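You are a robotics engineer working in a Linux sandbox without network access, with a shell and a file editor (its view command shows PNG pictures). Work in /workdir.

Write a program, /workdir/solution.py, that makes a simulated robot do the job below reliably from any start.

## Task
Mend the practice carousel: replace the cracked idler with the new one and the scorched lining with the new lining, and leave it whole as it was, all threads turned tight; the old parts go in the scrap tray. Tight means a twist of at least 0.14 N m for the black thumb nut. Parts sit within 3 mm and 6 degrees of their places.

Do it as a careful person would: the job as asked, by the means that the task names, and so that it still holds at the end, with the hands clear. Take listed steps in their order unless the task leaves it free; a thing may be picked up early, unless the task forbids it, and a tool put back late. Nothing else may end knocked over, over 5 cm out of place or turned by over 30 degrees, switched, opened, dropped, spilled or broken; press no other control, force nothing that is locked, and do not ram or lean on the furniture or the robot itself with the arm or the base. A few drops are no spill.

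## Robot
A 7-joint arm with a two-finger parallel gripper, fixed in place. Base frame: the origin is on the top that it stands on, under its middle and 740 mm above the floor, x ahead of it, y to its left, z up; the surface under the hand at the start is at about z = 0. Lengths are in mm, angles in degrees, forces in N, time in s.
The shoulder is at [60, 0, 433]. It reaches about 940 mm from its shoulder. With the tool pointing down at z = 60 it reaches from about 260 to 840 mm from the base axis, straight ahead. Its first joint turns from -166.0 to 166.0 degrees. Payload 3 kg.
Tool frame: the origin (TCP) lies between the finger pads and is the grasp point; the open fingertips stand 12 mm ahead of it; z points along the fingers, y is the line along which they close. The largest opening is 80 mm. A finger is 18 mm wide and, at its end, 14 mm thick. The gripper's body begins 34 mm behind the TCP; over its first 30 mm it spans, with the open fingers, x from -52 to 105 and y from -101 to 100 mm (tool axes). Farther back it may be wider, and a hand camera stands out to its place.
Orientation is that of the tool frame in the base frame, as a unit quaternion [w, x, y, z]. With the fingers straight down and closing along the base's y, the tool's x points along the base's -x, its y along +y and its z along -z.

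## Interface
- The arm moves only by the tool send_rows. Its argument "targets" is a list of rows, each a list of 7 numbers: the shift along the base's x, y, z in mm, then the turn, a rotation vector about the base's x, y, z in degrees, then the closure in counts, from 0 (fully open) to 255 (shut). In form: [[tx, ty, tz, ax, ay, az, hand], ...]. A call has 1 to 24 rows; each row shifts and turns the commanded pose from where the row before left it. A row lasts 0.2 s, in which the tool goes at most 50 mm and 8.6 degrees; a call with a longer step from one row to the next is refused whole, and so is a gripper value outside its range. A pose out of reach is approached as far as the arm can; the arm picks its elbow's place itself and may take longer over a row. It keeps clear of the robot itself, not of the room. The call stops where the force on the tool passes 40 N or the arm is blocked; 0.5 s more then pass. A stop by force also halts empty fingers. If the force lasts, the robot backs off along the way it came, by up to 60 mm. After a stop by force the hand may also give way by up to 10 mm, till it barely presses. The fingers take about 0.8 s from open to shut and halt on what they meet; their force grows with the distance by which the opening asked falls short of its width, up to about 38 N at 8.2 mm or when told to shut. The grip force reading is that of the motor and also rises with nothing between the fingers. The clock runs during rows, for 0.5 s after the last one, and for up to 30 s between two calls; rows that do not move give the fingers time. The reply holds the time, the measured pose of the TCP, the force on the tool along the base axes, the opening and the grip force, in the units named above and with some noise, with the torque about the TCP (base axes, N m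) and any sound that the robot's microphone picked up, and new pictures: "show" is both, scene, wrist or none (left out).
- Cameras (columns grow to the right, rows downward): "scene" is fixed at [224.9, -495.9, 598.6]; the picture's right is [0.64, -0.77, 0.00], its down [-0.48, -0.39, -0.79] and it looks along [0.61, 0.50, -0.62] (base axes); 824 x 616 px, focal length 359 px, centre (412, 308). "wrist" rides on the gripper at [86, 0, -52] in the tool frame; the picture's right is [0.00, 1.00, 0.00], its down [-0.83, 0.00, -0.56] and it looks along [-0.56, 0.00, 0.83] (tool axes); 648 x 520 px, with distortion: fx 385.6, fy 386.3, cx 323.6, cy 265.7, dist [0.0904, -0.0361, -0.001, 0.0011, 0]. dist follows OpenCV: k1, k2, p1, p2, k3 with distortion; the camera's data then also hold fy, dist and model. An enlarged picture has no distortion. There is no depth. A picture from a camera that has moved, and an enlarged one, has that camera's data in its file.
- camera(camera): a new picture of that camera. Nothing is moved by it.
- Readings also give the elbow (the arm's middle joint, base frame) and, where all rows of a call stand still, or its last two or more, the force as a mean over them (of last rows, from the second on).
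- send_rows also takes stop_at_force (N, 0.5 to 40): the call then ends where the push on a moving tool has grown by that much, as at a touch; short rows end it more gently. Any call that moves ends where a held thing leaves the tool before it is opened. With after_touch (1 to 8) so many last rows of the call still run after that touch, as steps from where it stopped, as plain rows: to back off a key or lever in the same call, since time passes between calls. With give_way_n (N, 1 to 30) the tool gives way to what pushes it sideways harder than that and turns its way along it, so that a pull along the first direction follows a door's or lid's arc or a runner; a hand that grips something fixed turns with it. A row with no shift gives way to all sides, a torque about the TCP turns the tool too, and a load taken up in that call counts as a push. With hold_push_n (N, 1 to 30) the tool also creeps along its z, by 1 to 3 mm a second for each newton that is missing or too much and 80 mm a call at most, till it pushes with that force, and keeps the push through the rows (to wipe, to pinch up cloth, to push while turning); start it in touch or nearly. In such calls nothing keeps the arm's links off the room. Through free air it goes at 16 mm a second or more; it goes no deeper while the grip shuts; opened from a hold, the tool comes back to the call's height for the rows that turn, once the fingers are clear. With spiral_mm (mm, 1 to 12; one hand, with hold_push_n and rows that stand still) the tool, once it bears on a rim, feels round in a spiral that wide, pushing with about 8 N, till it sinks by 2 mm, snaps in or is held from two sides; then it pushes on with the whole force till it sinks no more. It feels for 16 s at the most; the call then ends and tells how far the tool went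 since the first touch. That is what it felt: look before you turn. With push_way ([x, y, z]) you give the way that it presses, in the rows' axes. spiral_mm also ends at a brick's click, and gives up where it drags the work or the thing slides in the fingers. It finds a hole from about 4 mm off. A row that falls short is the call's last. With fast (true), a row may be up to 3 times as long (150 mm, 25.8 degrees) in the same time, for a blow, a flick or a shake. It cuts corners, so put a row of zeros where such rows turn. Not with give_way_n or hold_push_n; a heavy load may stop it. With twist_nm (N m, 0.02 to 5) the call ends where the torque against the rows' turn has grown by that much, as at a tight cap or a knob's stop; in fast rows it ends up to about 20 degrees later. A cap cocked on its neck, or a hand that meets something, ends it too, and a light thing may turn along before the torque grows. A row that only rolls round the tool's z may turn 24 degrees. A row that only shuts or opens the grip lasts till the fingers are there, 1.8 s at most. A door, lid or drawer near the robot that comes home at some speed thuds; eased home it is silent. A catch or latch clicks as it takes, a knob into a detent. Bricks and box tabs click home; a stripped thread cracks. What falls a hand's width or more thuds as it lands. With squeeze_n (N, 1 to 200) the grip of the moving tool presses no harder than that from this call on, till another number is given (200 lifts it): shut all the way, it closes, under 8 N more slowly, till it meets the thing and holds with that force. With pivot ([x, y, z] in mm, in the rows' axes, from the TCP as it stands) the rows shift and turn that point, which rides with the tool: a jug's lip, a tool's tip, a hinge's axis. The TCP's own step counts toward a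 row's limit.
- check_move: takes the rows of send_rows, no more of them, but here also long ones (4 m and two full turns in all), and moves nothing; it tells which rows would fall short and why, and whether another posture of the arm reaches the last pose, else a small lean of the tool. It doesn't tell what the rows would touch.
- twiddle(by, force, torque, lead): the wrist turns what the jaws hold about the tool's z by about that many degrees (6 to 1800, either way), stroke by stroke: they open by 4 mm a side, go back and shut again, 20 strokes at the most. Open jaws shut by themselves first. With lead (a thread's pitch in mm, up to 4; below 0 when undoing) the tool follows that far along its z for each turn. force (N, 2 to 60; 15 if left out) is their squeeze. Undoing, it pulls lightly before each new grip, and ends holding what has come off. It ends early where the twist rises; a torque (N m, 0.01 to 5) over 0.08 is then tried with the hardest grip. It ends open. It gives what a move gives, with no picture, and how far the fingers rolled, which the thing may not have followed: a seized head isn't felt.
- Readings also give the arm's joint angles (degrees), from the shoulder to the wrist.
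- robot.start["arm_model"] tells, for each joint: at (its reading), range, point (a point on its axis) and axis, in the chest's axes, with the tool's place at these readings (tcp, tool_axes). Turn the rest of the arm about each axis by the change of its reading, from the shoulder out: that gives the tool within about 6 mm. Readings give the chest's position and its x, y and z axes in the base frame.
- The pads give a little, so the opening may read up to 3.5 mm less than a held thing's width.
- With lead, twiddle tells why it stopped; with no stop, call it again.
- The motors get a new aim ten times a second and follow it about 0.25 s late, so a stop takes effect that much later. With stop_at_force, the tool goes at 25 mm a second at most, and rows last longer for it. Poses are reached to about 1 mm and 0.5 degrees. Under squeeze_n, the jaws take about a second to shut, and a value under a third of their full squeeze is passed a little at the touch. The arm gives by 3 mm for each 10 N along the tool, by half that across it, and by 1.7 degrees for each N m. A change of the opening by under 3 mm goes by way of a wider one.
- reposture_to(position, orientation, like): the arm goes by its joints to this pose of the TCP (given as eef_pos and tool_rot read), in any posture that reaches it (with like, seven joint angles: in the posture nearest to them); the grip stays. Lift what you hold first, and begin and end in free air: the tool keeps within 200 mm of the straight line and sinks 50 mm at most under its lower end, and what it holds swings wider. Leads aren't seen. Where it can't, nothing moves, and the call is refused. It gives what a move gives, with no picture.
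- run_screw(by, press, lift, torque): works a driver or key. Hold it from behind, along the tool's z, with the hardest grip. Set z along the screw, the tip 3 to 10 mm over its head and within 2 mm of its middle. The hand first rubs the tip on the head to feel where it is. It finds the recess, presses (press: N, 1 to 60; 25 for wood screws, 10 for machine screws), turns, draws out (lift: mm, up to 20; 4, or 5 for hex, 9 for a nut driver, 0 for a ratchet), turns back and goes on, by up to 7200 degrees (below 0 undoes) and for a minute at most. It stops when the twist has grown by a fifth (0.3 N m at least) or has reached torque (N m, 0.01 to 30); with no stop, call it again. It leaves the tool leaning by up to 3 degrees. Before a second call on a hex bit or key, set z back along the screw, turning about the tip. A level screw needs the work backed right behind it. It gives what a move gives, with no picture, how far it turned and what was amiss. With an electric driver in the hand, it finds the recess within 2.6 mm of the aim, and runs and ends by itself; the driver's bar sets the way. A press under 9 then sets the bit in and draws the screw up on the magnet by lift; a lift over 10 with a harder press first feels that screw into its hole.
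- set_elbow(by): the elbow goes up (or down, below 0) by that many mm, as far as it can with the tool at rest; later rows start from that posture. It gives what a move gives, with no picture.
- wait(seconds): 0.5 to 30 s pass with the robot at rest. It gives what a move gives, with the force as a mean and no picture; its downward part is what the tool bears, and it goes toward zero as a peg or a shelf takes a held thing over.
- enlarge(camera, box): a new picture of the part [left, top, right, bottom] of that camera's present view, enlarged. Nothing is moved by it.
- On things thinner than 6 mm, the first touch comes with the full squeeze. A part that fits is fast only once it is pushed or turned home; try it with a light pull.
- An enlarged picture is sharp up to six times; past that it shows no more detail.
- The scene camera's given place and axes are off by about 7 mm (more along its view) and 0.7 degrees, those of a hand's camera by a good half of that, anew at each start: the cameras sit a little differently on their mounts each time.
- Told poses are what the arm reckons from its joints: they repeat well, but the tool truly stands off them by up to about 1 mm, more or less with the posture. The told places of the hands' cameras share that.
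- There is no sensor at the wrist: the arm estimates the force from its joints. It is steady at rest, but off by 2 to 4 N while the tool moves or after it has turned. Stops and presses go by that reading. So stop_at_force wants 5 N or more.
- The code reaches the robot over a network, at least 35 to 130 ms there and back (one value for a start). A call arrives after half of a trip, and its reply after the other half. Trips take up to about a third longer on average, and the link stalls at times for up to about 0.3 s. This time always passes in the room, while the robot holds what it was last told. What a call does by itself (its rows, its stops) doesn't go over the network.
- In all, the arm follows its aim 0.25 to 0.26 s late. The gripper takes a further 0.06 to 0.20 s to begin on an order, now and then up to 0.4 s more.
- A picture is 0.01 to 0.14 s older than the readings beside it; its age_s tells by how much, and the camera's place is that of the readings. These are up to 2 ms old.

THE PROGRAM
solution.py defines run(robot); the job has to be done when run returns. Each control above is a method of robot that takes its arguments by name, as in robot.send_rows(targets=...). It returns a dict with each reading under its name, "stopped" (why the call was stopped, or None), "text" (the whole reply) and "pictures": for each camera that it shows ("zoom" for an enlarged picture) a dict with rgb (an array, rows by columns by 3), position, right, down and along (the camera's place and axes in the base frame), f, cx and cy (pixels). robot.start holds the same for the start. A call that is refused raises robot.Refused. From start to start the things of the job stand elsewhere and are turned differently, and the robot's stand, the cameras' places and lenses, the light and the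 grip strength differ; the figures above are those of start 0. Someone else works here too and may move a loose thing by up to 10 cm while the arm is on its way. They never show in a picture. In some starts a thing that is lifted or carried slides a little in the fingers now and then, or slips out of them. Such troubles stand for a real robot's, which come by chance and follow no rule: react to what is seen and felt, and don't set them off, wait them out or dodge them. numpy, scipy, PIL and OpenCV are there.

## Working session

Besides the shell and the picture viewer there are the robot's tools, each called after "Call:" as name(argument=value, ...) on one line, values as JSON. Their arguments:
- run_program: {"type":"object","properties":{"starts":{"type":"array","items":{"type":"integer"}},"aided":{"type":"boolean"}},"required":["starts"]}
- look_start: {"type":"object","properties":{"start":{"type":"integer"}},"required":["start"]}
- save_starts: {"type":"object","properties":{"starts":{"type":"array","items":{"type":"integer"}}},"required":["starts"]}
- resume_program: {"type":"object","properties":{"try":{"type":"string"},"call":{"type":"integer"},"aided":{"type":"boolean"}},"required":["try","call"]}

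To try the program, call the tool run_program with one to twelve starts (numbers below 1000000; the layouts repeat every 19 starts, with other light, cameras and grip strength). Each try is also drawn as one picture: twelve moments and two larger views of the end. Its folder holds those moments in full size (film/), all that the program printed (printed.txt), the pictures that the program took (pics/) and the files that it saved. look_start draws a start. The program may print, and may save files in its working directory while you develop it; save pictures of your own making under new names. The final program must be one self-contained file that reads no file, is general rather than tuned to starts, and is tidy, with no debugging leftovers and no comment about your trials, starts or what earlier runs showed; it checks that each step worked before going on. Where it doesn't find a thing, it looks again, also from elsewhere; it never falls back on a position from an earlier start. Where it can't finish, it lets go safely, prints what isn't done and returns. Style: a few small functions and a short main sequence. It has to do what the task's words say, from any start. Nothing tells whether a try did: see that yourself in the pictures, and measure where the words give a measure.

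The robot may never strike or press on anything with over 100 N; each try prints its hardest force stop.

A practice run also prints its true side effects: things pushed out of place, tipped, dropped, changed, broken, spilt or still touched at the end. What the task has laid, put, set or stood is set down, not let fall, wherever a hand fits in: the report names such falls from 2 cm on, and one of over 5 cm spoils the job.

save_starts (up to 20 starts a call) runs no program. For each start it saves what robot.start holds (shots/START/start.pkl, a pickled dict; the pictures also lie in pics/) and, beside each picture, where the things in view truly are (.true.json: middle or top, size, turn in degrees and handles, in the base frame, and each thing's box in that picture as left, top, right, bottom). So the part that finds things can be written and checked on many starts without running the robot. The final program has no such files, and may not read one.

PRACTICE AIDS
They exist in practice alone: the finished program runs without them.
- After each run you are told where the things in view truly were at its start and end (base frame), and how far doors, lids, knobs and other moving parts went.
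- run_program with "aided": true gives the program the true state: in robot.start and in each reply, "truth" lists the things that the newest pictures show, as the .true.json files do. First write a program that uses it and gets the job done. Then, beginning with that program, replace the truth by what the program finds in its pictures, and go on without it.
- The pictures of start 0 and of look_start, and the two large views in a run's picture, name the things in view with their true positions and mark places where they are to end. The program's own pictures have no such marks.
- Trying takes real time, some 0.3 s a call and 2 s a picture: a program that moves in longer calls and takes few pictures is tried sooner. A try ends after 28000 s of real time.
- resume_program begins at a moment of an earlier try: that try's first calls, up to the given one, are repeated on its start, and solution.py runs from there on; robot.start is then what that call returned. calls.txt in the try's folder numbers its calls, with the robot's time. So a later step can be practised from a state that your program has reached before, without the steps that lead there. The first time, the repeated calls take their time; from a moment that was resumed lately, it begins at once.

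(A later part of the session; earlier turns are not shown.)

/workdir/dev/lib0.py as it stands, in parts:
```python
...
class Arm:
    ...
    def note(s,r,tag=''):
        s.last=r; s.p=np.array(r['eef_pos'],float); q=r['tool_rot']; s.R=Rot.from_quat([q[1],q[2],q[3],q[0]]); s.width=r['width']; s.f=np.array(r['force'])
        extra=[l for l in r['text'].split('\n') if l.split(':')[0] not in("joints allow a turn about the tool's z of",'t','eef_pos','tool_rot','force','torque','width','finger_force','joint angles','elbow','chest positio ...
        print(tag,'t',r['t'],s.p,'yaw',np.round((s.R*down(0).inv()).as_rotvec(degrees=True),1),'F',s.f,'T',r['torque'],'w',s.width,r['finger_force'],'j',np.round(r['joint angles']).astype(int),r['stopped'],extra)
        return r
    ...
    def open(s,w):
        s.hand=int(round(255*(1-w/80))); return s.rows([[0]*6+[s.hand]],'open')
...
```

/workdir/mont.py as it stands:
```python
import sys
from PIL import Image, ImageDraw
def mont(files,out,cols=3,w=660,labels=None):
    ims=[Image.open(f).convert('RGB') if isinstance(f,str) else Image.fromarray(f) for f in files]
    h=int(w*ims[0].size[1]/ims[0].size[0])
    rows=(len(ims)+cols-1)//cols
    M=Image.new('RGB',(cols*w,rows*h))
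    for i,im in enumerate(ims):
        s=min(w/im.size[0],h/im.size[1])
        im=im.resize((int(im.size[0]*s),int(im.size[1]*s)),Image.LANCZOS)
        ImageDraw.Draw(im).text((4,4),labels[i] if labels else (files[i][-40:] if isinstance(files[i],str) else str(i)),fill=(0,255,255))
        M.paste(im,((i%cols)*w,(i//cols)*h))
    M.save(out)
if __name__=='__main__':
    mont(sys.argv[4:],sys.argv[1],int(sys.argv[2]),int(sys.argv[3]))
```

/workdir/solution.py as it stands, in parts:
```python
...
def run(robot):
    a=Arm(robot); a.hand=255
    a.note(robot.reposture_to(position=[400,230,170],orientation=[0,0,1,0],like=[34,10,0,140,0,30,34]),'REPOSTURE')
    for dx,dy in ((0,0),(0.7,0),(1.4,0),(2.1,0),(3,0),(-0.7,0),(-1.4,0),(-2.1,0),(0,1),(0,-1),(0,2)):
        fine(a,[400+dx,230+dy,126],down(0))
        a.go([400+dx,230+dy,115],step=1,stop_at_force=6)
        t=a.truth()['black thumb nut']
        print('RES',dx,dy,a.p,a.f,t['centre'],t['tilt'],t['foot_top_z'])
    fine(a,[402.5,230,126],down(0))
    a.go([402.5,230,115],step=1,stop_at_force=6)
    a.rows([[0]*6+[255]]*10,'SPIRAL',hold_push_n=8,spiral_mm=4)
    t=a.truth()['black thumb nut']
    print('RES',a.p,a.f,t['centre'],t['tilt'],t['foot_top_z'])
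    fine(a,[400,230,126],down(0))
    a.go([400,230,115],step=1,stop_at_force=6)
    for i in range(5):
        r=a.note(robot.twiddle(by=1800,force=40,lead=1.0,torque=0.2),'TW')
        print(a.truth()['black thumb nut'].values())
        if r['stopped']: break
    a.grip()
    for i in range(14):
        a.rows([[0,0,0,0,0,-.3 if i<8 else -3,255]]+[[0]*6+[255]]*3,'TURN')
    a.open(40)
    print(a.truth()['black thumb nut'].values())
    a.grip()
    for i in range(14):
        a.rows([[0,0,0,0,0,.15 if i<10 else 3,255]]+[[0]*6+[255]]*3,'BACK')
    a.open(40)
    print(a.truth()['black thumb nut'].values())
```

```bash
cd /workdir; cat runs/007_start6/pics/173_zoom.json; echo; cat > dev/vis.py <<'E'
from dataclasses import dataclass

import cv2
import numpy as np
from scipy.spatial.transform import Rotation

UP = np.array([0.0, 0.0, 1.0])


def unit(v):
    return v / np.maximum(np.linalg.norm(v, axis=-1, keepdims=True), 1e-9)


def heading(degrees):
    """Level unit vector at that angle from the base's x."""
    a = np.radians(degrees)
    return np.stack([np.cos(a), np.sin(a), 0 * a], axis=-1)


def bearing(v):
    return np.degrees(np.arctan2(v[1], v[0]))


def angle(a, b):
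    return np.degrees(np.arccos(np.clip(np.dot(a, b), -1, 1)))


def at(point, z):
    return np.array([point[0], point[1], z], float)


def apart(a, b):
    return np.hypot(a[0] - b[0], a[1] - b[1])


@dataclass(frozen=True)
class Part:
    """A round part. Its rings are (radius, height over its middle) of further circles that show on it."""
    name: str
    radius: float
    height: float
    rings: tuple = ()


NUT = Part("thumb nut", 11.7, 16, ((3.3, 8),))
DISC = Part("disc", 20, 20, ((5.5, 10), (90, -10)))
CAP = Part("idler cap", 9, 14)
WHEEL = Part("drive wheel", 27, 26)
OLD_LINING = Part("scorched lining", 27, 8, ((5.5, 4),))
NEW_LINING = Part("new lining", 27, 8, ((5.5, 4),))
OLD_IDLER = Part("cracked idler", 18, 14, ((11, 7), (4.5, 7)))
NEW_IDLER = Part("new idler", 18, 14, ((11, 7), (4.5, 7)))


@dataclass
class Pose:
    centre: np.ndarray
    axis: np.ndarray
    score: float = 0.0


class View:
    """A picture with its camera. mount is the camera's error: a shift and a turn in its own axes."""

    def __init__(self, picture, mount=np.zeros(6)):
        self.picture = picture
        self.rgb = cv2.GaussianBlur(picture["rgb"].astype(np.float32), (0, 0), 0.8)
        self.tone = np.log(self.rgb + 20)
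        self.size = np.array(self.rgb.shape[1::-1])
        self.focal = np.array([picture["f"], picture.get("fy", picture["f"])])
        self.middle = np.array([picture["cx"], picture["cy"]]) - PIX
        self.lens = np.array(picture.get("dist", np.zeros(5)), float)
        self.remount(mount)

    def remount(self, mount):
        told = np.array([self.picture[k] for k in ("right", "down", "along")])
        self.eye = self.picture["position"] + mount[:3] @ told
        self.axes = Rotation.from_rotvec(mount[3:], degrees=True).as_matrix() @ told

    def project(self, points):
        p = (points - self.eye) @ self.axes.T
        x, y = (p[..., i] / np.maximum(p[..., 2], 1) for i in (0, 1))
        k1, k2, p1, p2, k3 = self.lens
        r2 = np.minimum(x * x + y * y, 1.3)
        k = 1 + r2 * (k1 + r2 * (k2 + r2 * k3)) + 2 * np.clip(p1 * y + p2 * x, -0.01, 0.01)
        return np.stack([x * k + p2 * r2, y * k + p1 * r2], -1) * self.focal + self.middle

    def ground(self, pixel, z):
        """The point at height z that shows in this pixel."""
        flat = ((np.asarray(pixel) - self.middle) / self.focal).reshape(1, 1, 2)
        ray = np.append(cv2.undistortPoints(flat, np.eye(3), self.lens), 1) @ self.axes
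        return self.eye + ray * (z - self.eye[2]) / min(ray[2], -1e-3)

    def scale(self, point):
        """Pixels per mm at this point."""
        return self.focal[0] / max((point - self.eye) @ self.axes[2], 20)

    def shows(self, pixels, margin=3):
        return np.all((pixels > margin) & (pixels < self.size - 1 - margin), axis=-1)


def sample(image, pixels):
    grid = np.clip(pixels, -9, 9999).astype(np.float32).reshape(-1, pixels.shape[-2], 2)
    values = cv2.remap(image, grid, None, cv2.INTER_LINEAR, borderMode=cv2.BORDER_REPLICATE)
    return values.reshape(pixels.shape[:-1] + image.shape[2:])


def outline(part, pose, eye):
    """Points on the edges of a part that show from eye, and the way that each edge runs."""
    to_eye = eye - pose.centre
    axis = pose.axis if pose.axis @ to_eye > 0 else -pose.axis
    side = unit(np.cross(axis, to_eye + 1e-3))
    near = np.cross(side, axis)
    limb = np.arccos(min(1, part.radius / max(near @ to_eye, 1e-3)))
    points, ways = [], []
    arcs = [(r, h, np.pi) for r, h in ((part.radius, part.height / 2),) + part.rings]
    for radius, height, span in arcs + [(part.radius, -part.height / 2, limb)]:
        count = int(span * 5 * radius ** 0.5)
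        a = ((np.arange(count) + 0.5) / max(count, 1) * 2 - 1)[:, None] * span
        points.append(radius * (np.cos(a) * near + np.sin(a) * side) + height * axis)
        ways.append(np.cos(a) * side - np.sin(a) * near)
    count = int(part.height * (near @ unit(to_eye)))
    for a in (limb, -limb):
        along = np.linspace(-0.4, 0.4, count)[:, None] * part.height * axis
        points.append(part.radius * (np.cos(a) * near + np.sin(a) * side) + along)
        ways.append(np.tile(axis, (count, 1)))
    return pose.centre + np.concatenate(points), np.concatenate(ways)


def trace(view, points, ways):
    """Where edges fall in the picture, and the directions across them."""
    pixels = view.project(points)
    return pixels, unit(view.project(points + 0.1 * ways) - pixels)[..., ::-1] * [1, -1]


def edge_score(view, points, ways, step=1.0):
    """From 0 to 1: how much of an outline lies on edges of the picture that run its way."""
    pixels, across = trace(view, points, ways)
    cross, along = (((sample(view.tone, pixels + step * d) - sample(view.tone, pixels - step * d)) ** 2).sum(-1)
                    for d in (across, across[..., ::-1] * [1, -1]))
    seen = view.shows(pixels)
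    return (seen * (cross - along) / (cross + along + 0.004)).sum(-1) / np.maximum(seen.sum(-1), seen.shape[-1] / 2)


def nearest_edges(view, points, ways, reach):
    """For each outline point: the picture's edge within reach (mm), the direction across it and its weight."""
    pixels, across = trace(view, points, ways)
    span = max(reach * view.scale(points.mean(0)), 2.0)
    steps = np.linspace(-span, span, 25)
    profile = sample(view.tone, pixels[:, None] + steps[:, None] * across[:, None])
    slope = np.linalg.norm(profile[:, 2:] - profile[:, :-2], axis=-1) / max(span / 6, 1) ** 0.5
    left, mid, right = slope[:, :-2], slope[:, 1:-1], slope[:, 2:]
    merit = (mid >= left) * (mid > right) * mid ** 2 / (mid ** 2 + 0.006) * np.exp(-(steps[2:-2] / span) ** 2)
    best = np.arange(len(points)), merit.argmax(1)
    between = 0.5 * (right - left)[best] / np.maximum((2 * mid - left - right)[best], 1e-6)
    shift = steps[2:-2][best[1]] + np.clip(between, -1, 1) * span / 12
    return pixels + shift[:, None] * across, across, merit[best] * view.shows(pixels)


def robust_step(misses, count, weight, reach, stiffness):
    """The change of count numbers that brings misses(change), in mm, to nought, heedless of outliers."""
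    now = misses(np.zeros(count))
    slopes = np.stack([(misses(d * 0.01) - now) / 0.01 for d in np.eye(count)], 1)
    change = np.zeros(count)
    for spread in (0.5, 0.3, 0.2, 0.15):
        w = weight / (1 + ((now + slopes @ change) / (spread * reach)) ** 2) ** 2
        change = -np.linalg.solve(slopes.T @ (slopes * w[:, None]) + np.diag(stiffness), slopes.T @ (w * now))
    return change


FREE = (0.01, 0.01, 0.01, 0.003, 0.003, 0.003)
LEVEL = (0.01, 0.01, 1e9, 1e9, 1e9, 1e9)


def fit(views, part, pose, stiffness=FREE, reaches=(4, 3, 2, 2, 1.2, 1.2, 0.7, 0.7)):
    """Draws a part's outline onto the edges in the pictures, starting from pose."""
    for reach in reaches:
        outlines = [outline(part, pose, view.eye) for view in views]
        edges = [nearest_edges(view, *line, reach) for view, line in zip(views, outlines)]

        def misses(change):
            return np.concatenate([
                ((view.project(points + change[:3] + np.cross(np.radians(change[3:]), points - pose.centre))
                  - found) * across).sum(1) / view.scale(pose.centre)
                for view, (points, _), (found, across, _) in zip(views, outlines, edges)])

        change = robust_step(misses, 6, np.concatenate([e[2] for e in edges]), reach, stiffness)
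        pose = Pose(pose.centre + change[:3], Rotation.from_rotvec(change[3:], degrees=True).apply(pose.axis))
    pose.score = np.mean([edge_score(view, *outline(part, pose, view.eye)) for view in views])
    return pose
PIX=0.5
E
cat > dev/tools.py <<'E'
import json, numpy as np, cv2, sys
sys.path.insert(0,'/workdir')
from PIL import Image
from mont import mont
np.set_printoptions(suppress=True,precision=2,linewidth=200)
def load(path):
    path=path.replace('.png','')
    d=json.load(open(path+'.json'))
    d={k:(np.array(v) if isinstance(v,list) else v) for k,v in d.items()}
    d['rgb']=np.array(Image.open(path+'.png').convert('RGB'))
    return d
def draw(view,pts,im=None,col=(0,255,0),gamma=0.7):
    if im is None: im=(255*(view.picture['rgb']/255.)**gamma).astype(np.uint8).copy()
    for u,v in view.project(pts):
        if abs(u)<5000 and abs(v)<5000: cv2.circle(im,(int(round(u*16)),int(round(v*16))),16,col,-1,cv2.LINE_AA,4)
    return im
E
cat > dev/t1.py <<'E'
from tools import *
from vis import *
import time
C=[('007_start6/pics/114_zoom',CAP,[569.5,50.4,7]),('007_start6/pics/122_zoom',OLD_IDLER,[443,229.4,141.5]),('007_start6/pics/170_zoom',NEW_LINING,[660,180,22]),('007_start6/pics/173_zoom',NEW_IDLER,[766,203,14]),('007_start6/pics/176_zoom',NEW_IDLER,[766,203,14]),
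('003_start6/pics/004_zoom',NUT,[400,230,108]),('003_start6/pics/003_wrist',DISC,[400,230,89]),('004_start6/pics/035_zoom',DISC,[400,230,89]),('003_start6/pics/021_wrist',NUT,[399,229.5,149]),('004_start6/pics/041_wrist',DISC,[400,229.6,144]),('006_start6/pics/080_wrist',OLD_LINING,[400,229.6,141]),('006_start6/pics/088_wrist',WHEEL,[400,230,52])]
ims=[]
for f,part,c in C:
    v=View(load('/workdir/runs/'+f)); t=time.time()
    axes=[UP]+[unit(UP+0.4*heading(a)) for a in range(0,360,60)]
    ps=[fit([v],part,Pose(np.array(c,float),ax)) for ax in axes]
    p=max(ps,key=lambda p:p.score)
    print(f,p.centre,p.axis,round(angle(p.axis,UP),1),np.array([q.score for q in ps]),round(time.time()-t,2))
    pts,ways=outline(part,p,v.eye)
    found,across,w=nearest_edges(v,pts,ways,0.8)
    rel=pts-p.centre; h=rel@p.axis; rad=rel-h[:,None]*p.axis; r=np.linalg.norm(rad,axis=1)
    g=((v.project(pts+0.1*unit(rad))-v.project(pts))*across).sum(1)/0.1
    d=((found-v.project(pts))*across).sum(1)/g
    key=np.round(np.stack([r,h],1),1)
    print('    ',[(tuple(map(float,k)),round(float(np.median(d[(key==k).all(1)])),2)) for k in np.unique(key,axis=0) if (key==k).all(1).sum()>5])
    ims.append(draw(v,pts))
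mont(ims,'/workdir/v/a.png',4,490)
E
cd dev; python3 t1.py
```

```text
{"position": [680.9, 202.4, 151.5], "right": [-0.0028, 1.0, -0.0045], "down": [0.8235, 0.0048, 0.5672], "along": [0.5672, -0.002, -0.8235], "f": 1203.4, "cx": 318.3, "cy": 318.5, "age_s": 0.029}
007_start6/pics/114_zoom [563.74  47.02  16.25] [-0.25 -0.3   0.92] 23.0 [0.09 0.2  0.07 0.03 0.1  0.37 0.19] 0.08
     [((9.0, -7.0), 0.18), ((9.0, 7.0), 0.03)]
007_start6/pics/122_zoom [445.19 227.06 139.46] [0.38 0.04 0.92] 22.5 [0.05 0.13 0.1  0.1  0.11 0.06 0.02] 0.09
     [((4.5, 7.0), -0.0), ((11.0, 7.0), -0.2), ((18.0, -7.0), -0.02), ((18.0, 7.0), 0.16)]
007_start6/pics/170_zoom [658.24 181.35  24.79] [ 0.22 -0.32  0.92] 22.7 [0.04 0.05 0.03 0.11 0.07 0.16 0.18] 0.08
     [((5.5, 4.0), 0.08), ((27.0, -4.0), -0.0), ((27.0, 4.0), 0.02)]
007_start6/pics/173_zoom [764.61 204.24  17.61] [-0.3   0.07  0.95] 17.8 [0.17 0.15 0.17 0.19 0.22 0.19 0.11] 0.09
     [((4.5, 7.0), 0.08), ((11.0, 7.0), 0.02), ((18.0, -7.0), -0.06), ((18.0, 7.0), 0.07)]
007_start6/pics/176_zoom [765.95 198.42   7.58] [-0.27  0.06  0.96] 15.8 [0.33 0.23 0.14 0.29 0.33 0.26 0.13] 0.17
     [((4.5, 7.0), -0.14), ((11.0, 7.0), 0.07), ((18.0, -7.0), -0.17), ((18.0, 7.0), 0.05)]
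003_start6/pics/004_zoom [395.18 230.9  112.61] [ 0.15 -0.02  0.99] 8.9 [0.17 0.14 0.14 0.12 0.12 0.12 0.07] 0.2
     [((3.3, 8.0), -0.01), ((11.7, -8.0), 0.06), ((11.7, 8.0), -0.0)]
003_start6/pics/003_wrist [401.16 228.98  90.52] [-0.05  0.05  1.  ] 4.1 [0.35 0.18 0.14 0.11 0.11 0.28 0.18] 0.21
     [((5.5, 10.0), -0.0), ((20.0, -10.0), 0.08), ((20.0, 10.0), 0.06), ((90.0, -10.0), 0.01)]
004_start6/pics/035_zoom [397.64 227.44  94.36] [-0.42 -0.28  0.87] 30.1 [0.03 0.03 0.02 0.04 0.05 0.17 0.16] 0.15
     [((5.5, 10.0), -0.05), ((20.0, -10.0), -0.11), ((20.0, 10.0), 0.02), ((90.0, -10.0), 0.28)]
003_start6/pics/021_wrist [397.6  222.98 146.27] [-0.21  0.54  0.82] 35.3 [0.07 0.08 0.11 0.32 0.08 0.1  0.02] 0.07
     [((3.3, 8.0), 0.01), ((11.7, -8.0), 0.05), ((11.7, 8.0), 0.02)]
004_start6/pics/041_wrist [399.04 229.19 143.3 ] [-0.21 -0.32  0.92] 22.4 [0.03 0.09 0.02 0.02 0.02 0.09 0.08] 0.11
     [((5.5, 10.0), -0.06), ((20.0, -10.0), 0.01), ((20.0, 10.0), -0.03), ((90.0, -10.0), 0.02)]
006_start6/pics/080_wrist [396.95 229.77 142.79] [-0.22  0.13  0.97] 15.1 [0.1  0.1  0.09 0.04 0.15 0.12 0.09] 0.08
     [((5.5, 4.0), 0.01), ((27.0, -4.0), -0.08), ((27.0, 4.0), -0.01)]
006_start6/pics/088_wrist [400.17 224.07  57.61] [-0.01  0.02  1.  ] 1.4 [0.96 0.09 0.34 0.2  0.2  0.61 0.68] 0.1
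     [((27.0, -13.0), -0.0), ((27.0, 13.0), 0.03)]
```

View /workdir/v/a.png

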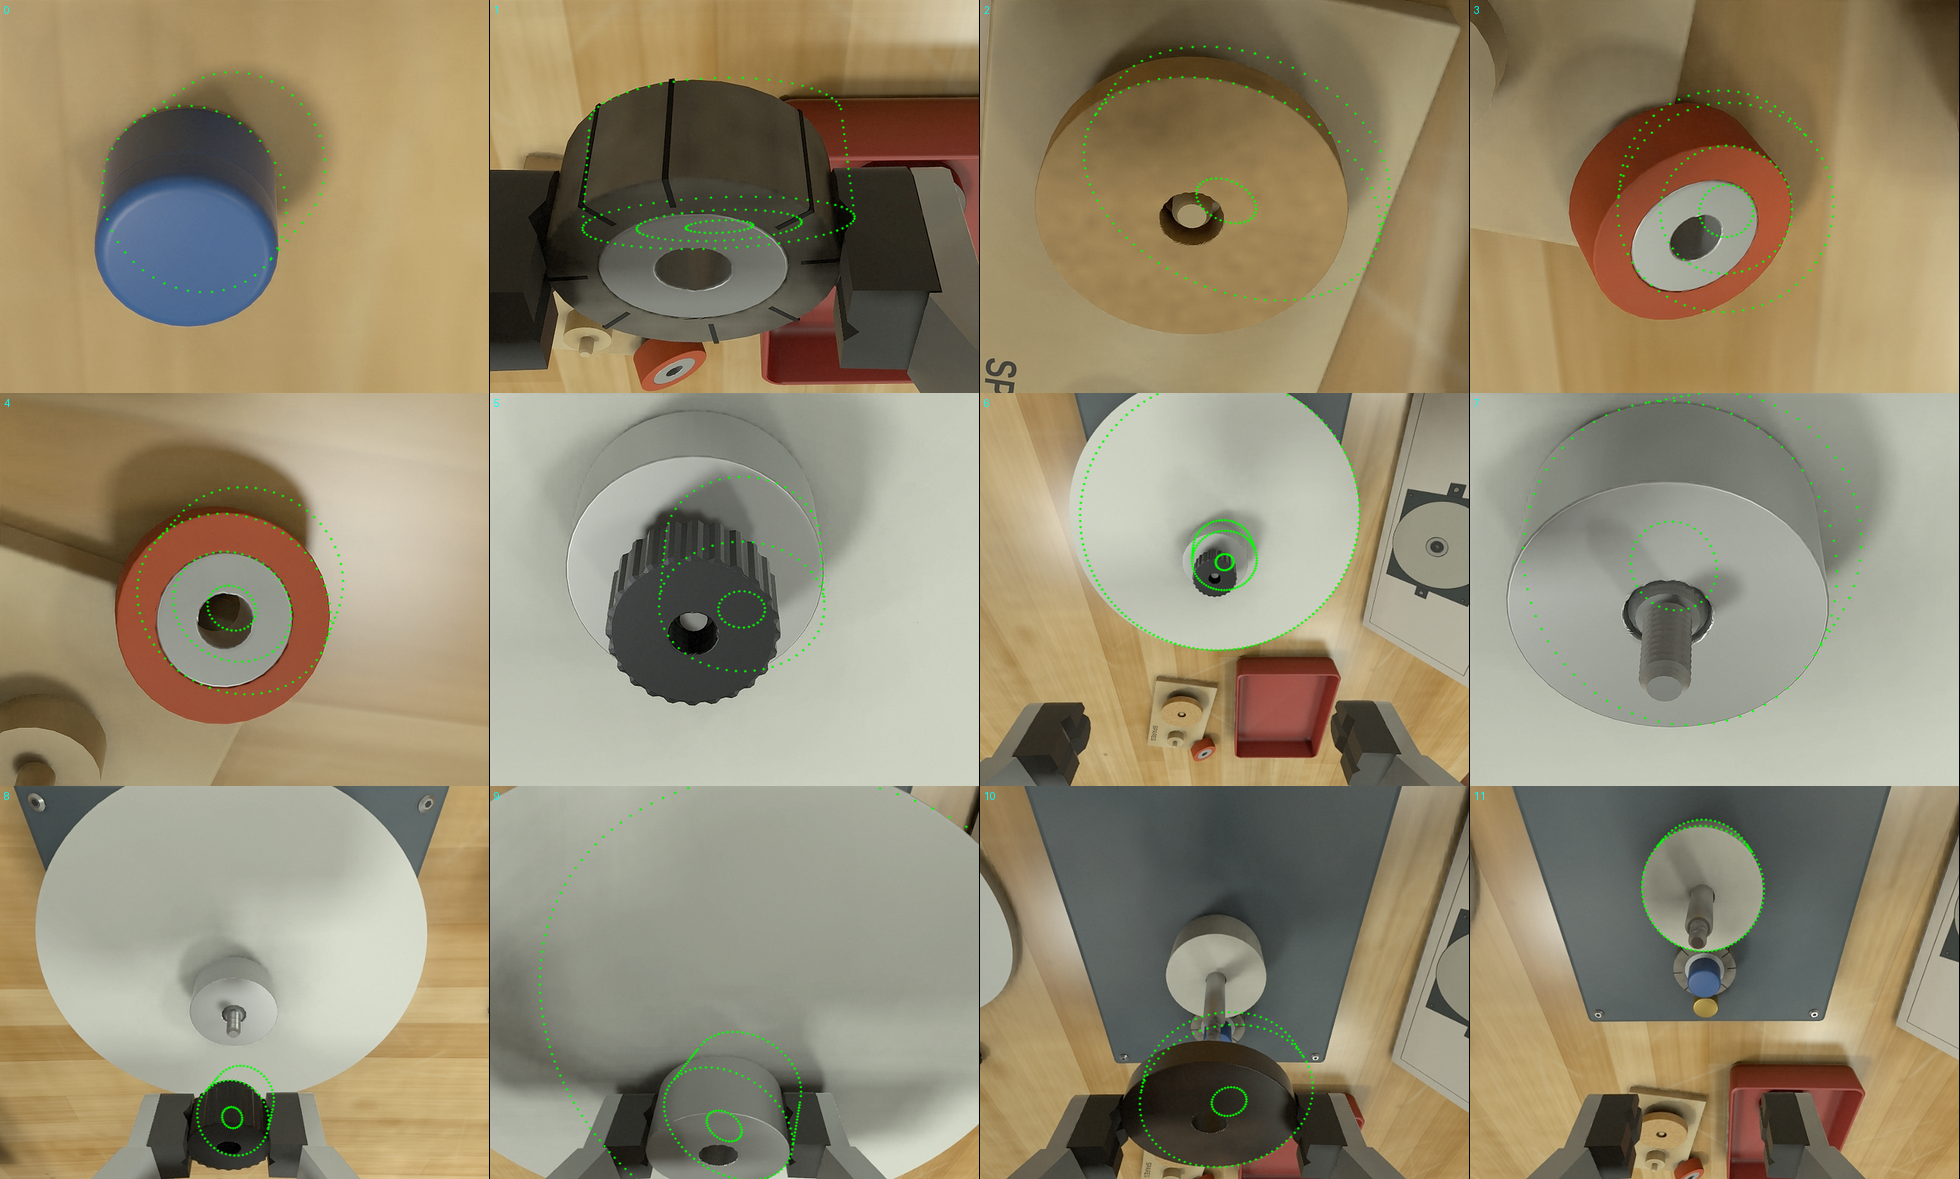

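```bash
cd /workdir/dev; sed -i '/^PIX=0.5/d; s/ - PIX$/ - 0.5/' vis.py; cat >> vis.py <<'E'


def flatten(view, origin, axis, reach, cell):
    """The picture laid onto a plane: its colours, the cells' places, which cells show, and the plane's axes."""
    first = unit(np.cross([1e-3, 1, 0], axis))
    plane = np.array([first, np.cross(axis, first)])
    ticks = np.arange(-int(reach / cell), int(reach / cell) + 1) * cell
    places = origin + np.stack(np.meshgrid(ticks, ticks), -1) @ plane
    pixels = view.project(places)
    rgb = sample(cv2.GaussianBlur(view.rgb, (0, 0), 0.35 * cell * view.scale(origin)), pixels)
    return rgb, places, view.shows(pixels), plane


def edge_field(rgb):
    """Each cell's edge direction as a doubled angle, so that light-to-dark counts like dark-to-light."""
    tone = np.log(rgb + 20)
    gx, gy = cv2.Sobel(tone, -1, 1, 0) / 4, cv2.Sobel(tone, -1, 0, 1) / 4
    xx, yy, xy = (gx * gx).sum(-1), (gy * gy).sum(-1), (gx * gy).sum(-1)
    return np.stack([xx - yy, 2 * xy], -1) / (xx + yy + 0.01)[..., None]


def search(view, part, pose, reach, count=1):
    """The likeliest places of a part that lies as in pose but may be shifted by up to reach."""
    size = max([part.radius + part.height] + [r for r, _ in part.rings])
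    cell = max(0.7, size / 50, reach / 250)
    top = pose.centre + pose.axis * part.height / 2
    rgb, places, seen, plane = flatten(view, top, pose.axis, reach + size, cell)
    field = cv2.GaussianBlur(edge_field(rgb) * seen[..., None].astype(np.float32), (0, 0), 0.8)

    def on_plane(points):
        rays = points - view.eye
        return (view.eye + rays * ((top - view.eye) @ pose.axis / (rays @ pose.axis))[:, None] - top) @ plane.T

    points, ways = outline(part, pose, view.eye)
    spots, half = on_plane(points), int(size / cell) + 1
    x, y = unit(on_plane(points + 0.1 * ways) - spots).T
    cells = np.clip(np.round(spots / cell).astype(int) + half, 0, 2 * half)
    stencil = np.zeros((2 * half + 1, 2 * half + 1, 2), np.float32)
    np.add.at(stencil, (cells[:, 1], cells[:, 0]), np.stack([y * y - x * x, -2 * x * y], -1) / len(points))
    match = sum(cv2.filter2D(field[..., i], -1, stencil[..., i]) for i in (0, 1))
    match[np.linalg.norm(places - top, axis=-1) > reach] = -1
    found = []
    for _ in range(count):
        _, score, _, (col, row) = cv2.minMaxLoc(match)
        found.append(Pose(places[row, col] + pose.centre - top, pose.axis, score))
        cv2.circle(match, (col, row), int(0.5 * part.radius / cell), -1, -1)
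    return found
E
sed -i 's/ps=\[fit(\[v\],part,Pose(np.array(c,float),ax)) for ax in axes\]/ps=[fit([v],part,search(v,part,Pose(np.array(c,float),ax),20)[0],reaches=(3,2,2,1.2,1.2,.7,.7)) for ax in axes]/' t1.py; python3 t1.py
```

```text
007_start6/pics/114_zoom [571.47  43.97  10.69] [-0.04  0.01  1.  ] 2.4 [0.86 0.84 0.84 0.81 0.43 0.36 0.85] 0.16
     [((9.0, -7.0), -0.01), ((9.0, 7.0), -0.01)]
007_start6/pics/122_zoom [447.11 224.48 145.27] [-0.04  0.01  1.  ] 2.3 [0.36 0.16 0.16 0.11 0.2  0.13 0.13] 0.16
     [((4.5, 7.0), 0.05), ((11.0, 7.0), 0.23), ((18.0, -7.0), 0.48), ((18.0, 7.0), -0.13)]
007_start6/pics/170_zoom [660.91 174.14  27.34] [-0.  0.  1.] 0.3 [0.89 0.28 0.31 0.42 0.45 0.3  0.29] 0.17
     [((5.5, 4.0), 0.05), ((27.0, -4.0), -0.08), ((27.0, 4.0), 0.01)]
007_start6/pics/173_zoom [766.73 196.92  18.86] [0.08 0.4  0.91] 23.9 [0.85 0.2  0.85 0.85 0.29 0.24 0.18] 0.22
     [((4.5, 7.0), 0.14), ((11.0, 7.0), 0.45), ((18.0, -7.0), -0.13), ((18.0, 7.0), -0.02)]
007_start6/pics/176_zoom [761.78 200.34  18.72] [0.09 0.39 0.92] 23.8 [0.78 0.36 0.78 0.66 0.35 0.29 0.26] 0.21
     [((4.5, 7.0), 0.21), ((11.0, 7.0), 0.42), ((18.0, -7.0), -0.01), ((18.0, 7.0), -0.01)]
003_start6/pics/004_zoom [400.63 223.62 113.3 ] [-0.09  0.04  1.  ] 5.5 [0.49 0.47 0.46 0.43 0.28 0.4  0.43] 0.19
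     [((3.3, 8.0), 0.09), ((11.7, -8.0), -0.21), ((11.7, 8.0), -0.01)]
003_start6/pics/003_wrist [401.95 223.73  96.21] [0.02 0.01 1.  ] 1.0 [0.48 0.17 0.2  0.19 0.15 0.26 0.19] 0.14
     [((5.5, 10.0), 0.02), ((20.0, -10.0), -0.19), ((20.0, 10.0), -0.08), ((90.0, -10.0), 0.02)]
004_start6/pics/035_zoom [401.55 223.81  92.87] [-0.01  0.01  1.  ] 0.8 [0.73 0.16 0.37 0.65 0.21 0.6  0.21] 0.24
     [((5.5, 10.0), 0.1), ((20.0, -10.0), -0.22), ((20.0, 10.0), 0.01), ((90.0, -10.0), 0.39)]
003_start6/pics/021_wrist [395.03 218.9  150.2 ] [0.02 0.12 0.99] 6.9 [0.6  0.27 0.47 0.33 0.3  0.2  0.19] 0.2
     [((3.3, 8.0), 0.01), ((11.7, -8.0), -0.02), ((11.7, 8.0), 0.11)]
004_start6/pics/041_wrist [399.74 224.55 149.15] [0.01 0.01 1.  ] 0.8 [0.65 0.17 0.14 0.17 0.3  0.1  0.13] 0.26
     [((5.5, 10.0), -0.06), ((20.0, -10.0), -0.2), ((20.0, 10.0), 0.01), ((90.0, -10.0), 0.02)]
006_start6/pics/080_wrist [401.03 224.15 146.35] [0.   0.01 1.  ] 0.5 [0.72 0.13 0.18 0.21 0.32 0.28 0.16] 0.16
     [((5.5, 4.0), -0.01), ((27.0, -4.0), -0.05), ((27.0, 4.0), 0.06)]
006_start6/pics/088_wrist [400.31 223.91  57.57] [0. 0. 1.] 0.1 [0.98 0.98 0.98 0.68 0.84 0.65 0.45] 0.12
     [((27.0, -13.0), 0.0), ((27.0, 13.0), 0.02)]
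```

View /workdir/v/a.png

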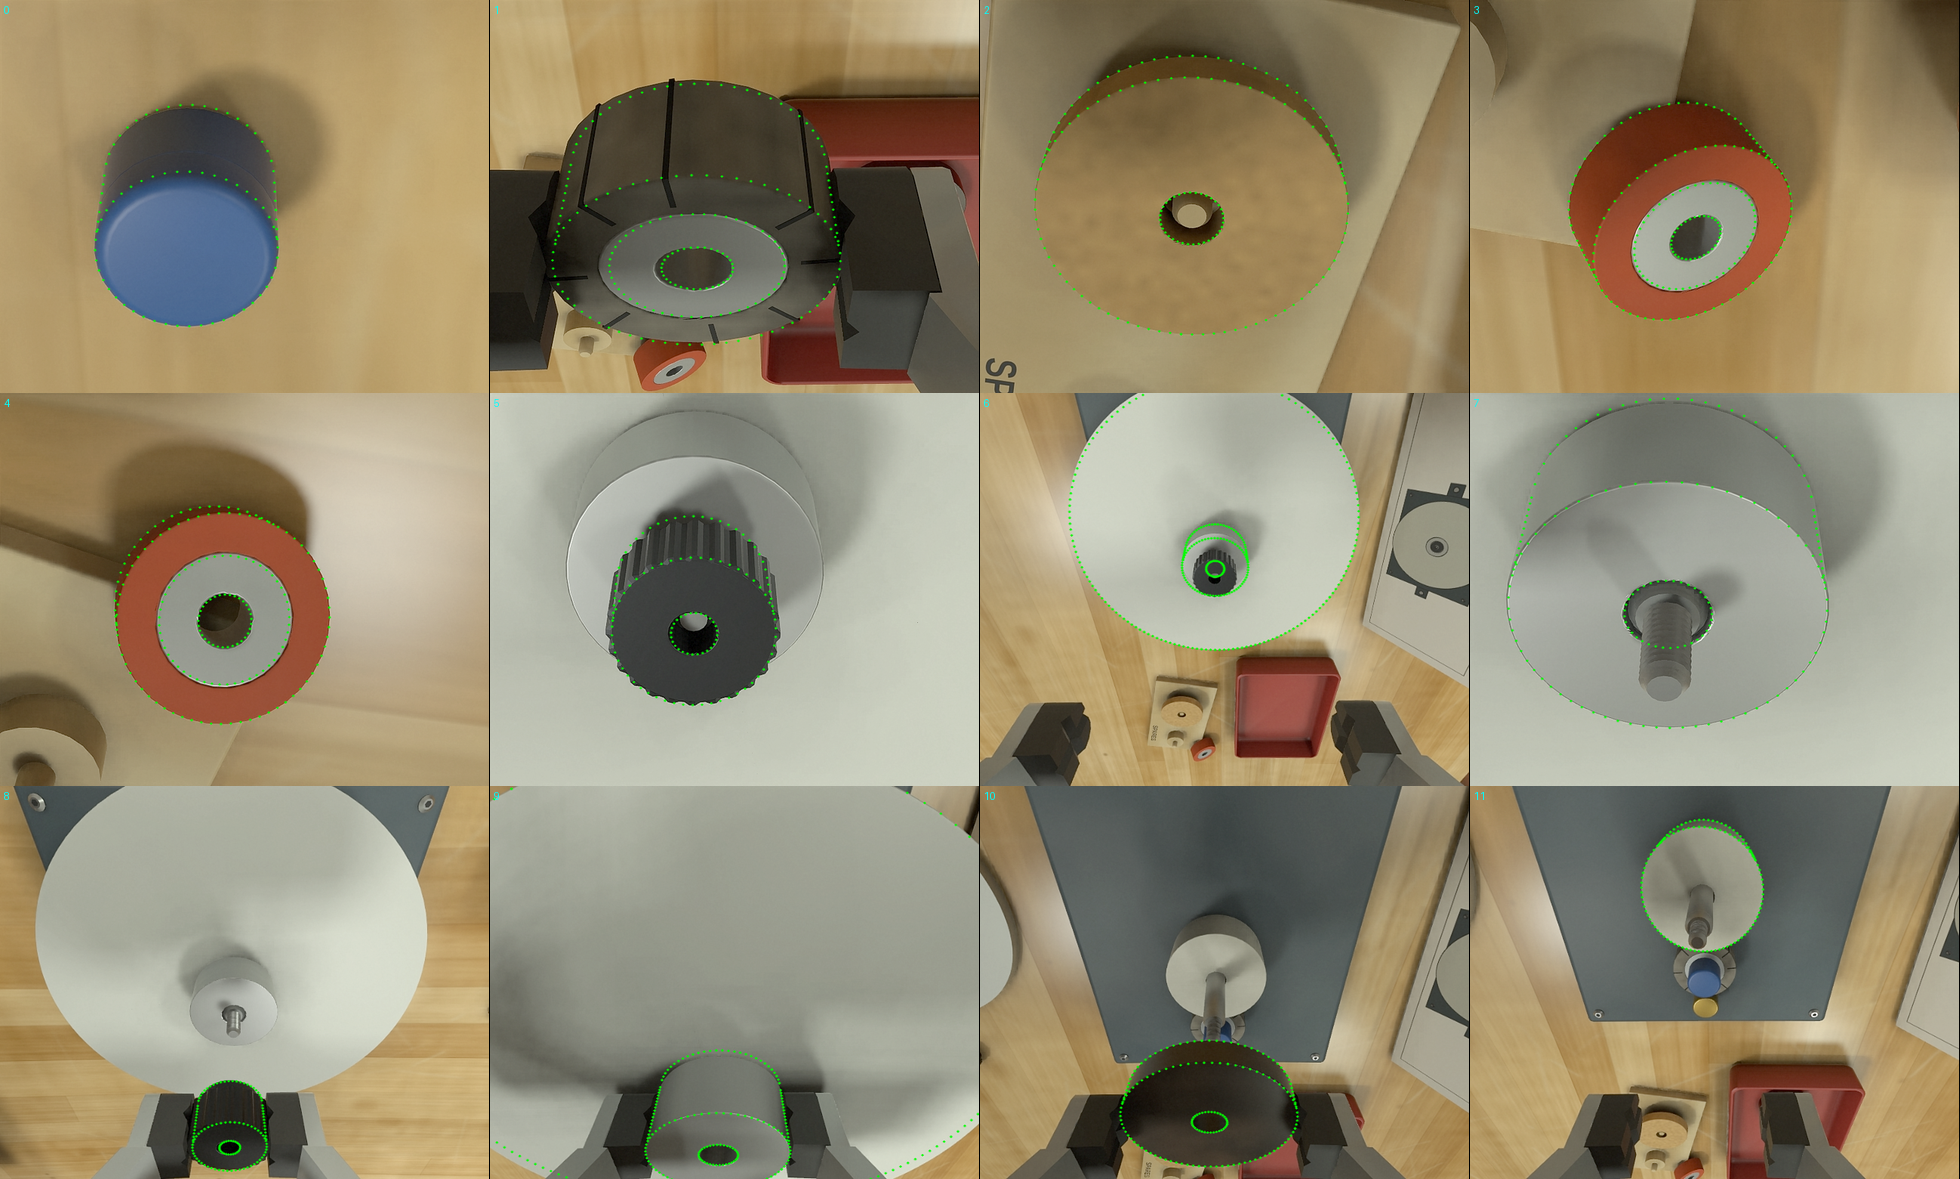

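```bash
cd /workdir/dev; cat > arm.py <<'E'


SHOULDER = np.array([60.0, 0.0, 433.0])
DOWN = Rotation.from_euler("y", 180, degrees=True)
SHUT = 255


class Setback(Exception):
    """A step didn't work; it may be tried again."""


def tipping(axis):
    """The least turn that takes the upright to axis."""
    return Rotation.from_rotvec(unit(np.cross(UP, axis)) * angle(UP, axis), degrees=True)


def attitude(yaw, axis=UP):
    """The tool's turn when it points down axis and its camera looks toward yaw."""
    return tipping(axis) * Rotation.from_euler("z", yaw, degrees=True) * DOWN


def outward(point):
    return bearing(point - SHOULDER)


def wrap(degrees, near=0.0):
    return (degrees - near + 180) % 360 - 180 + near


class Arm:
    """The robot, moved by absolute poses."""

    def __init__(self, robot):
        self.robot, self.closure, self.load, self.mount = robot, 0, None, np.zeros(6)
        self.read(robot.start)

    def read(self, reply, aim=None):
        """Takes in a reply. aim is the commanded pose; without it, that is where the tool is."""
        self.reply, self.pos, self.width = reply, np.array(reply["eef_pos"], float), reply["width"]
        self.rot = Rotation.from_quat(np.roll(reply["tool_rot"], -1))
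        axis = self.rot.apply(-UP)
        yaw = bearing((tipping(axis).inv() * self.rot).apply([-1, 0, 0]))
        yaw = wrap(yaw, outward(self.pos) - reply["joint angles"][6])
        self.aim, self.yaw, self.axis = aim or (self.pos, yaw, axis)
        if self.load and self.width < 4:
            part, self.load = self.load, None
            raise Setback(f"the {part.name} slipped out of the fingers")
        return reply

    def rows_to(self, pos, yaw, axis, step):
        turn = abs(yaw - self.yaw) + angle(axis, self.axis)
        count = int(max(np.linalg.norm(pos - self.aim) / step, turn / 8)) + 1
        turns = [attitude(self.yaw + s * (yaw - self.yaw), unit(self.axis + s * (axis - self.axis)))
                 for s in np.linspace(0, 1, count + 1)]
        return [[*((pos - self.aim) / count).tolist(), *(b * a.inv()).as_rotvec(degrees=True).tolist(), self.closure]
                for a, b in zip(turns, turns[1:])]

    def send(self, pos, yaw=None, axis=None, step=40, **options):
        """Goes straight toward a pose; tells whether nothing stopped it."""
        aim = np.array(pos, float), self.yaw if yaw is None else yaw, self.axis if axis is None else axis
        rows = self.rows_to(*aim, step)
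        for first in range(0, len(rows), 24):
            reply = self.robot.send_rows(targets=rows[first:first + 24], **options)
            if reply["stopped"] or "out of reach" in reply["text"]:
                self.read(reply)
                return False
        self.read(reply, aim)
        return True

    def move(self, pos, yaw=None, axis=None, **options):
        """Goes to a pose through free air."""
        for _ in range(3):
            if not self.send(pos, yaw, axis, **options):
                break
            if np.linalg.norm(self.pos - pos) < 1.8:
                return
            self.rest()
            if np.linalg.norm(self.pos - pos) < 1.3:
                return
            self.aim = self.pos
        raise Setback(f"the arm didn't get to {np.round(pos)}: {self.reply['stopped'] or 'out of reach'}")

    def rest(self, rows=2, **options):
        reply = self.robot.send_rows(targets=[[0] * 6 + [self.closure]] * rows, **options)
        return self.read(reply, None if reply["stopped"] else (self.aim, self.yaw, self.axis))

    def open(self, width=80):
        self.load, self.closure = None, int(SHUT * (1 - min(width, 80) / 80))
        self.rest(1)

    def shut(self):
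        self.closure = SHUT
        self.rest(2, squeeze_n=200)

    def unwind(self, toward):
        """Takes the plain elbow-up posture, high over the table."""
        self.move(at(self.pos, 380), axis=UP)
        turn = np.roll(attitude(toward).as_quat(), 1)
        self.read(self.robot.reposture_to(position=at(SHOULDER + 600 * heading(toward), 380).tolist(),
                                          orientation=turn.tolist(), like=[float(toward), 12, 0, 110, 0, 58, 0]))

    def look(self, point=None, size=0):
        """A picture from the wrist, taken at rest; with point, enlarged to size mm round that."""
        for _ in range(3):
            before = self.pos
            view = View(self.rest(1, show="wrist")["pictures"]["wrist"], self.mount)
            if np.linalg.norm(self.pos - before) < 0.25:
                break
        return view
E
cat > collect.py <<'E'

import pickle
np.set_printoptions(suppress=True,precision=2,linewidth=200)
def run(robot):
    a=Arm(robot); D=[]; T={}
    def upd(r):
        for t in r.get('truth',[]):
            if 'centre' in t:
                o=T.get(t['name'])
                if o and np.linalg.norm(np.array(o['centre'])-t['centre'])>3 and not(a.load and a.load.name==t['name']): print('MOVED',r.get('t'),o['centre'],t)
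                T[t['name']]=t
    upd(robot.start)
    def shot(tag,P=None,rad=0):
        a.rest(2); p0=a.pos
        r=robot.camera(camera='wrist'); upd(r); pic=r['pictures']['wrist']
        D.append((tag,pic,dict(T),a.reply['eef_pos'],a.reply['tool_rot']))
        if P is not None:
            v=View(pic); u=v.project(np.array(P,float)); h=rad*v.scale(np.array(P,float))*np.array([1.25,1])
            box=[*np.maximum(u-h,0),*np.minimum(u+h,v.size)]
            r=robot.enlarge(camera='wrist',box=[int(x) for x in box]); upd(r)
            D.append((tag+'z',r['pictures']['zoom'],dict(T),a.reply['eef_pos'],a.reply['tool_rot']))
    try:
        c=np.array(T['black thumb nut']['centre']); b=outward(c)
        a.unwind(b); print(a.reply['joint angles'])
        shot('high0')
        D.append(('scene',robot.camera(camera='scene')['pictures']['scene'],dict(T),None,None))
        a.move(a.aim,b-90); shot('high1')
        for i,y in enumerate((-90,0,90,180)):
            a.move(at(c,200 if i%2==0 else 175),b+y); shot('cal%d'%i,c if i<2 else None,30); print(a.reply['joint angles'])
        for part in (NEW_IDLER,NEW_LINING):
            p=np.array(T[part.name]['centre']); y=outward(p)
            q=p-max(0,apart(p,SHOULDER)-740)*heading(y)
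            a.move(at(q,160),y,UP); shot(part.name+' far')
            p=np.array(T[part.name]['centre']); y=outward(p)
            q=p-max(0,apart(p,SHOULDER)-740)*heading(y)
            a.move(at(q,110),y,UP); shot(part.name,p,part.radius+20)
            p=np.array(T[part.name]['centre'])
            if apart(p,SHOULDER)>750 or apart(p,c)<215: 
                a.move(at(a.aim,160)); continue
            a.open(2*part.radius+16)
            a.send(p+[0,0,10],stop_at_force=6); a.shut(); a.load=part
            a.move(at(a.aim,160)); print('PICKED',part.name,a.width,a.reply['finger_force'])
            for q in (a.aim,at(c,160),[500,0,160],at(c,160)):
                a.move(q,outward(np.array(q))); shot('hand '+part.name)
                t=T[part.name]; print('  held',a.rot.inv().apply(t['centre']-a.pos),t['tilt'],a.width)
            a.move(at(p,160),y); a.send(p+[0,0,8],stop_at_force=6); a.open(2*part.radius+16); a.move(at(p,160)); a.open()
    except Setback as e:
        print('SETBACK',e,a.reply['text'])
        shot('lost'); upd(robot.camera(camera='scene')); robot.wait(seconds=3); upd(robot.camera(camera='scene'))
    pickle.dump(D,open('data.pkl','wb'))
E
cat vis.py arm.py collect.py > ../solution.py
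```

```text
(no output)
```

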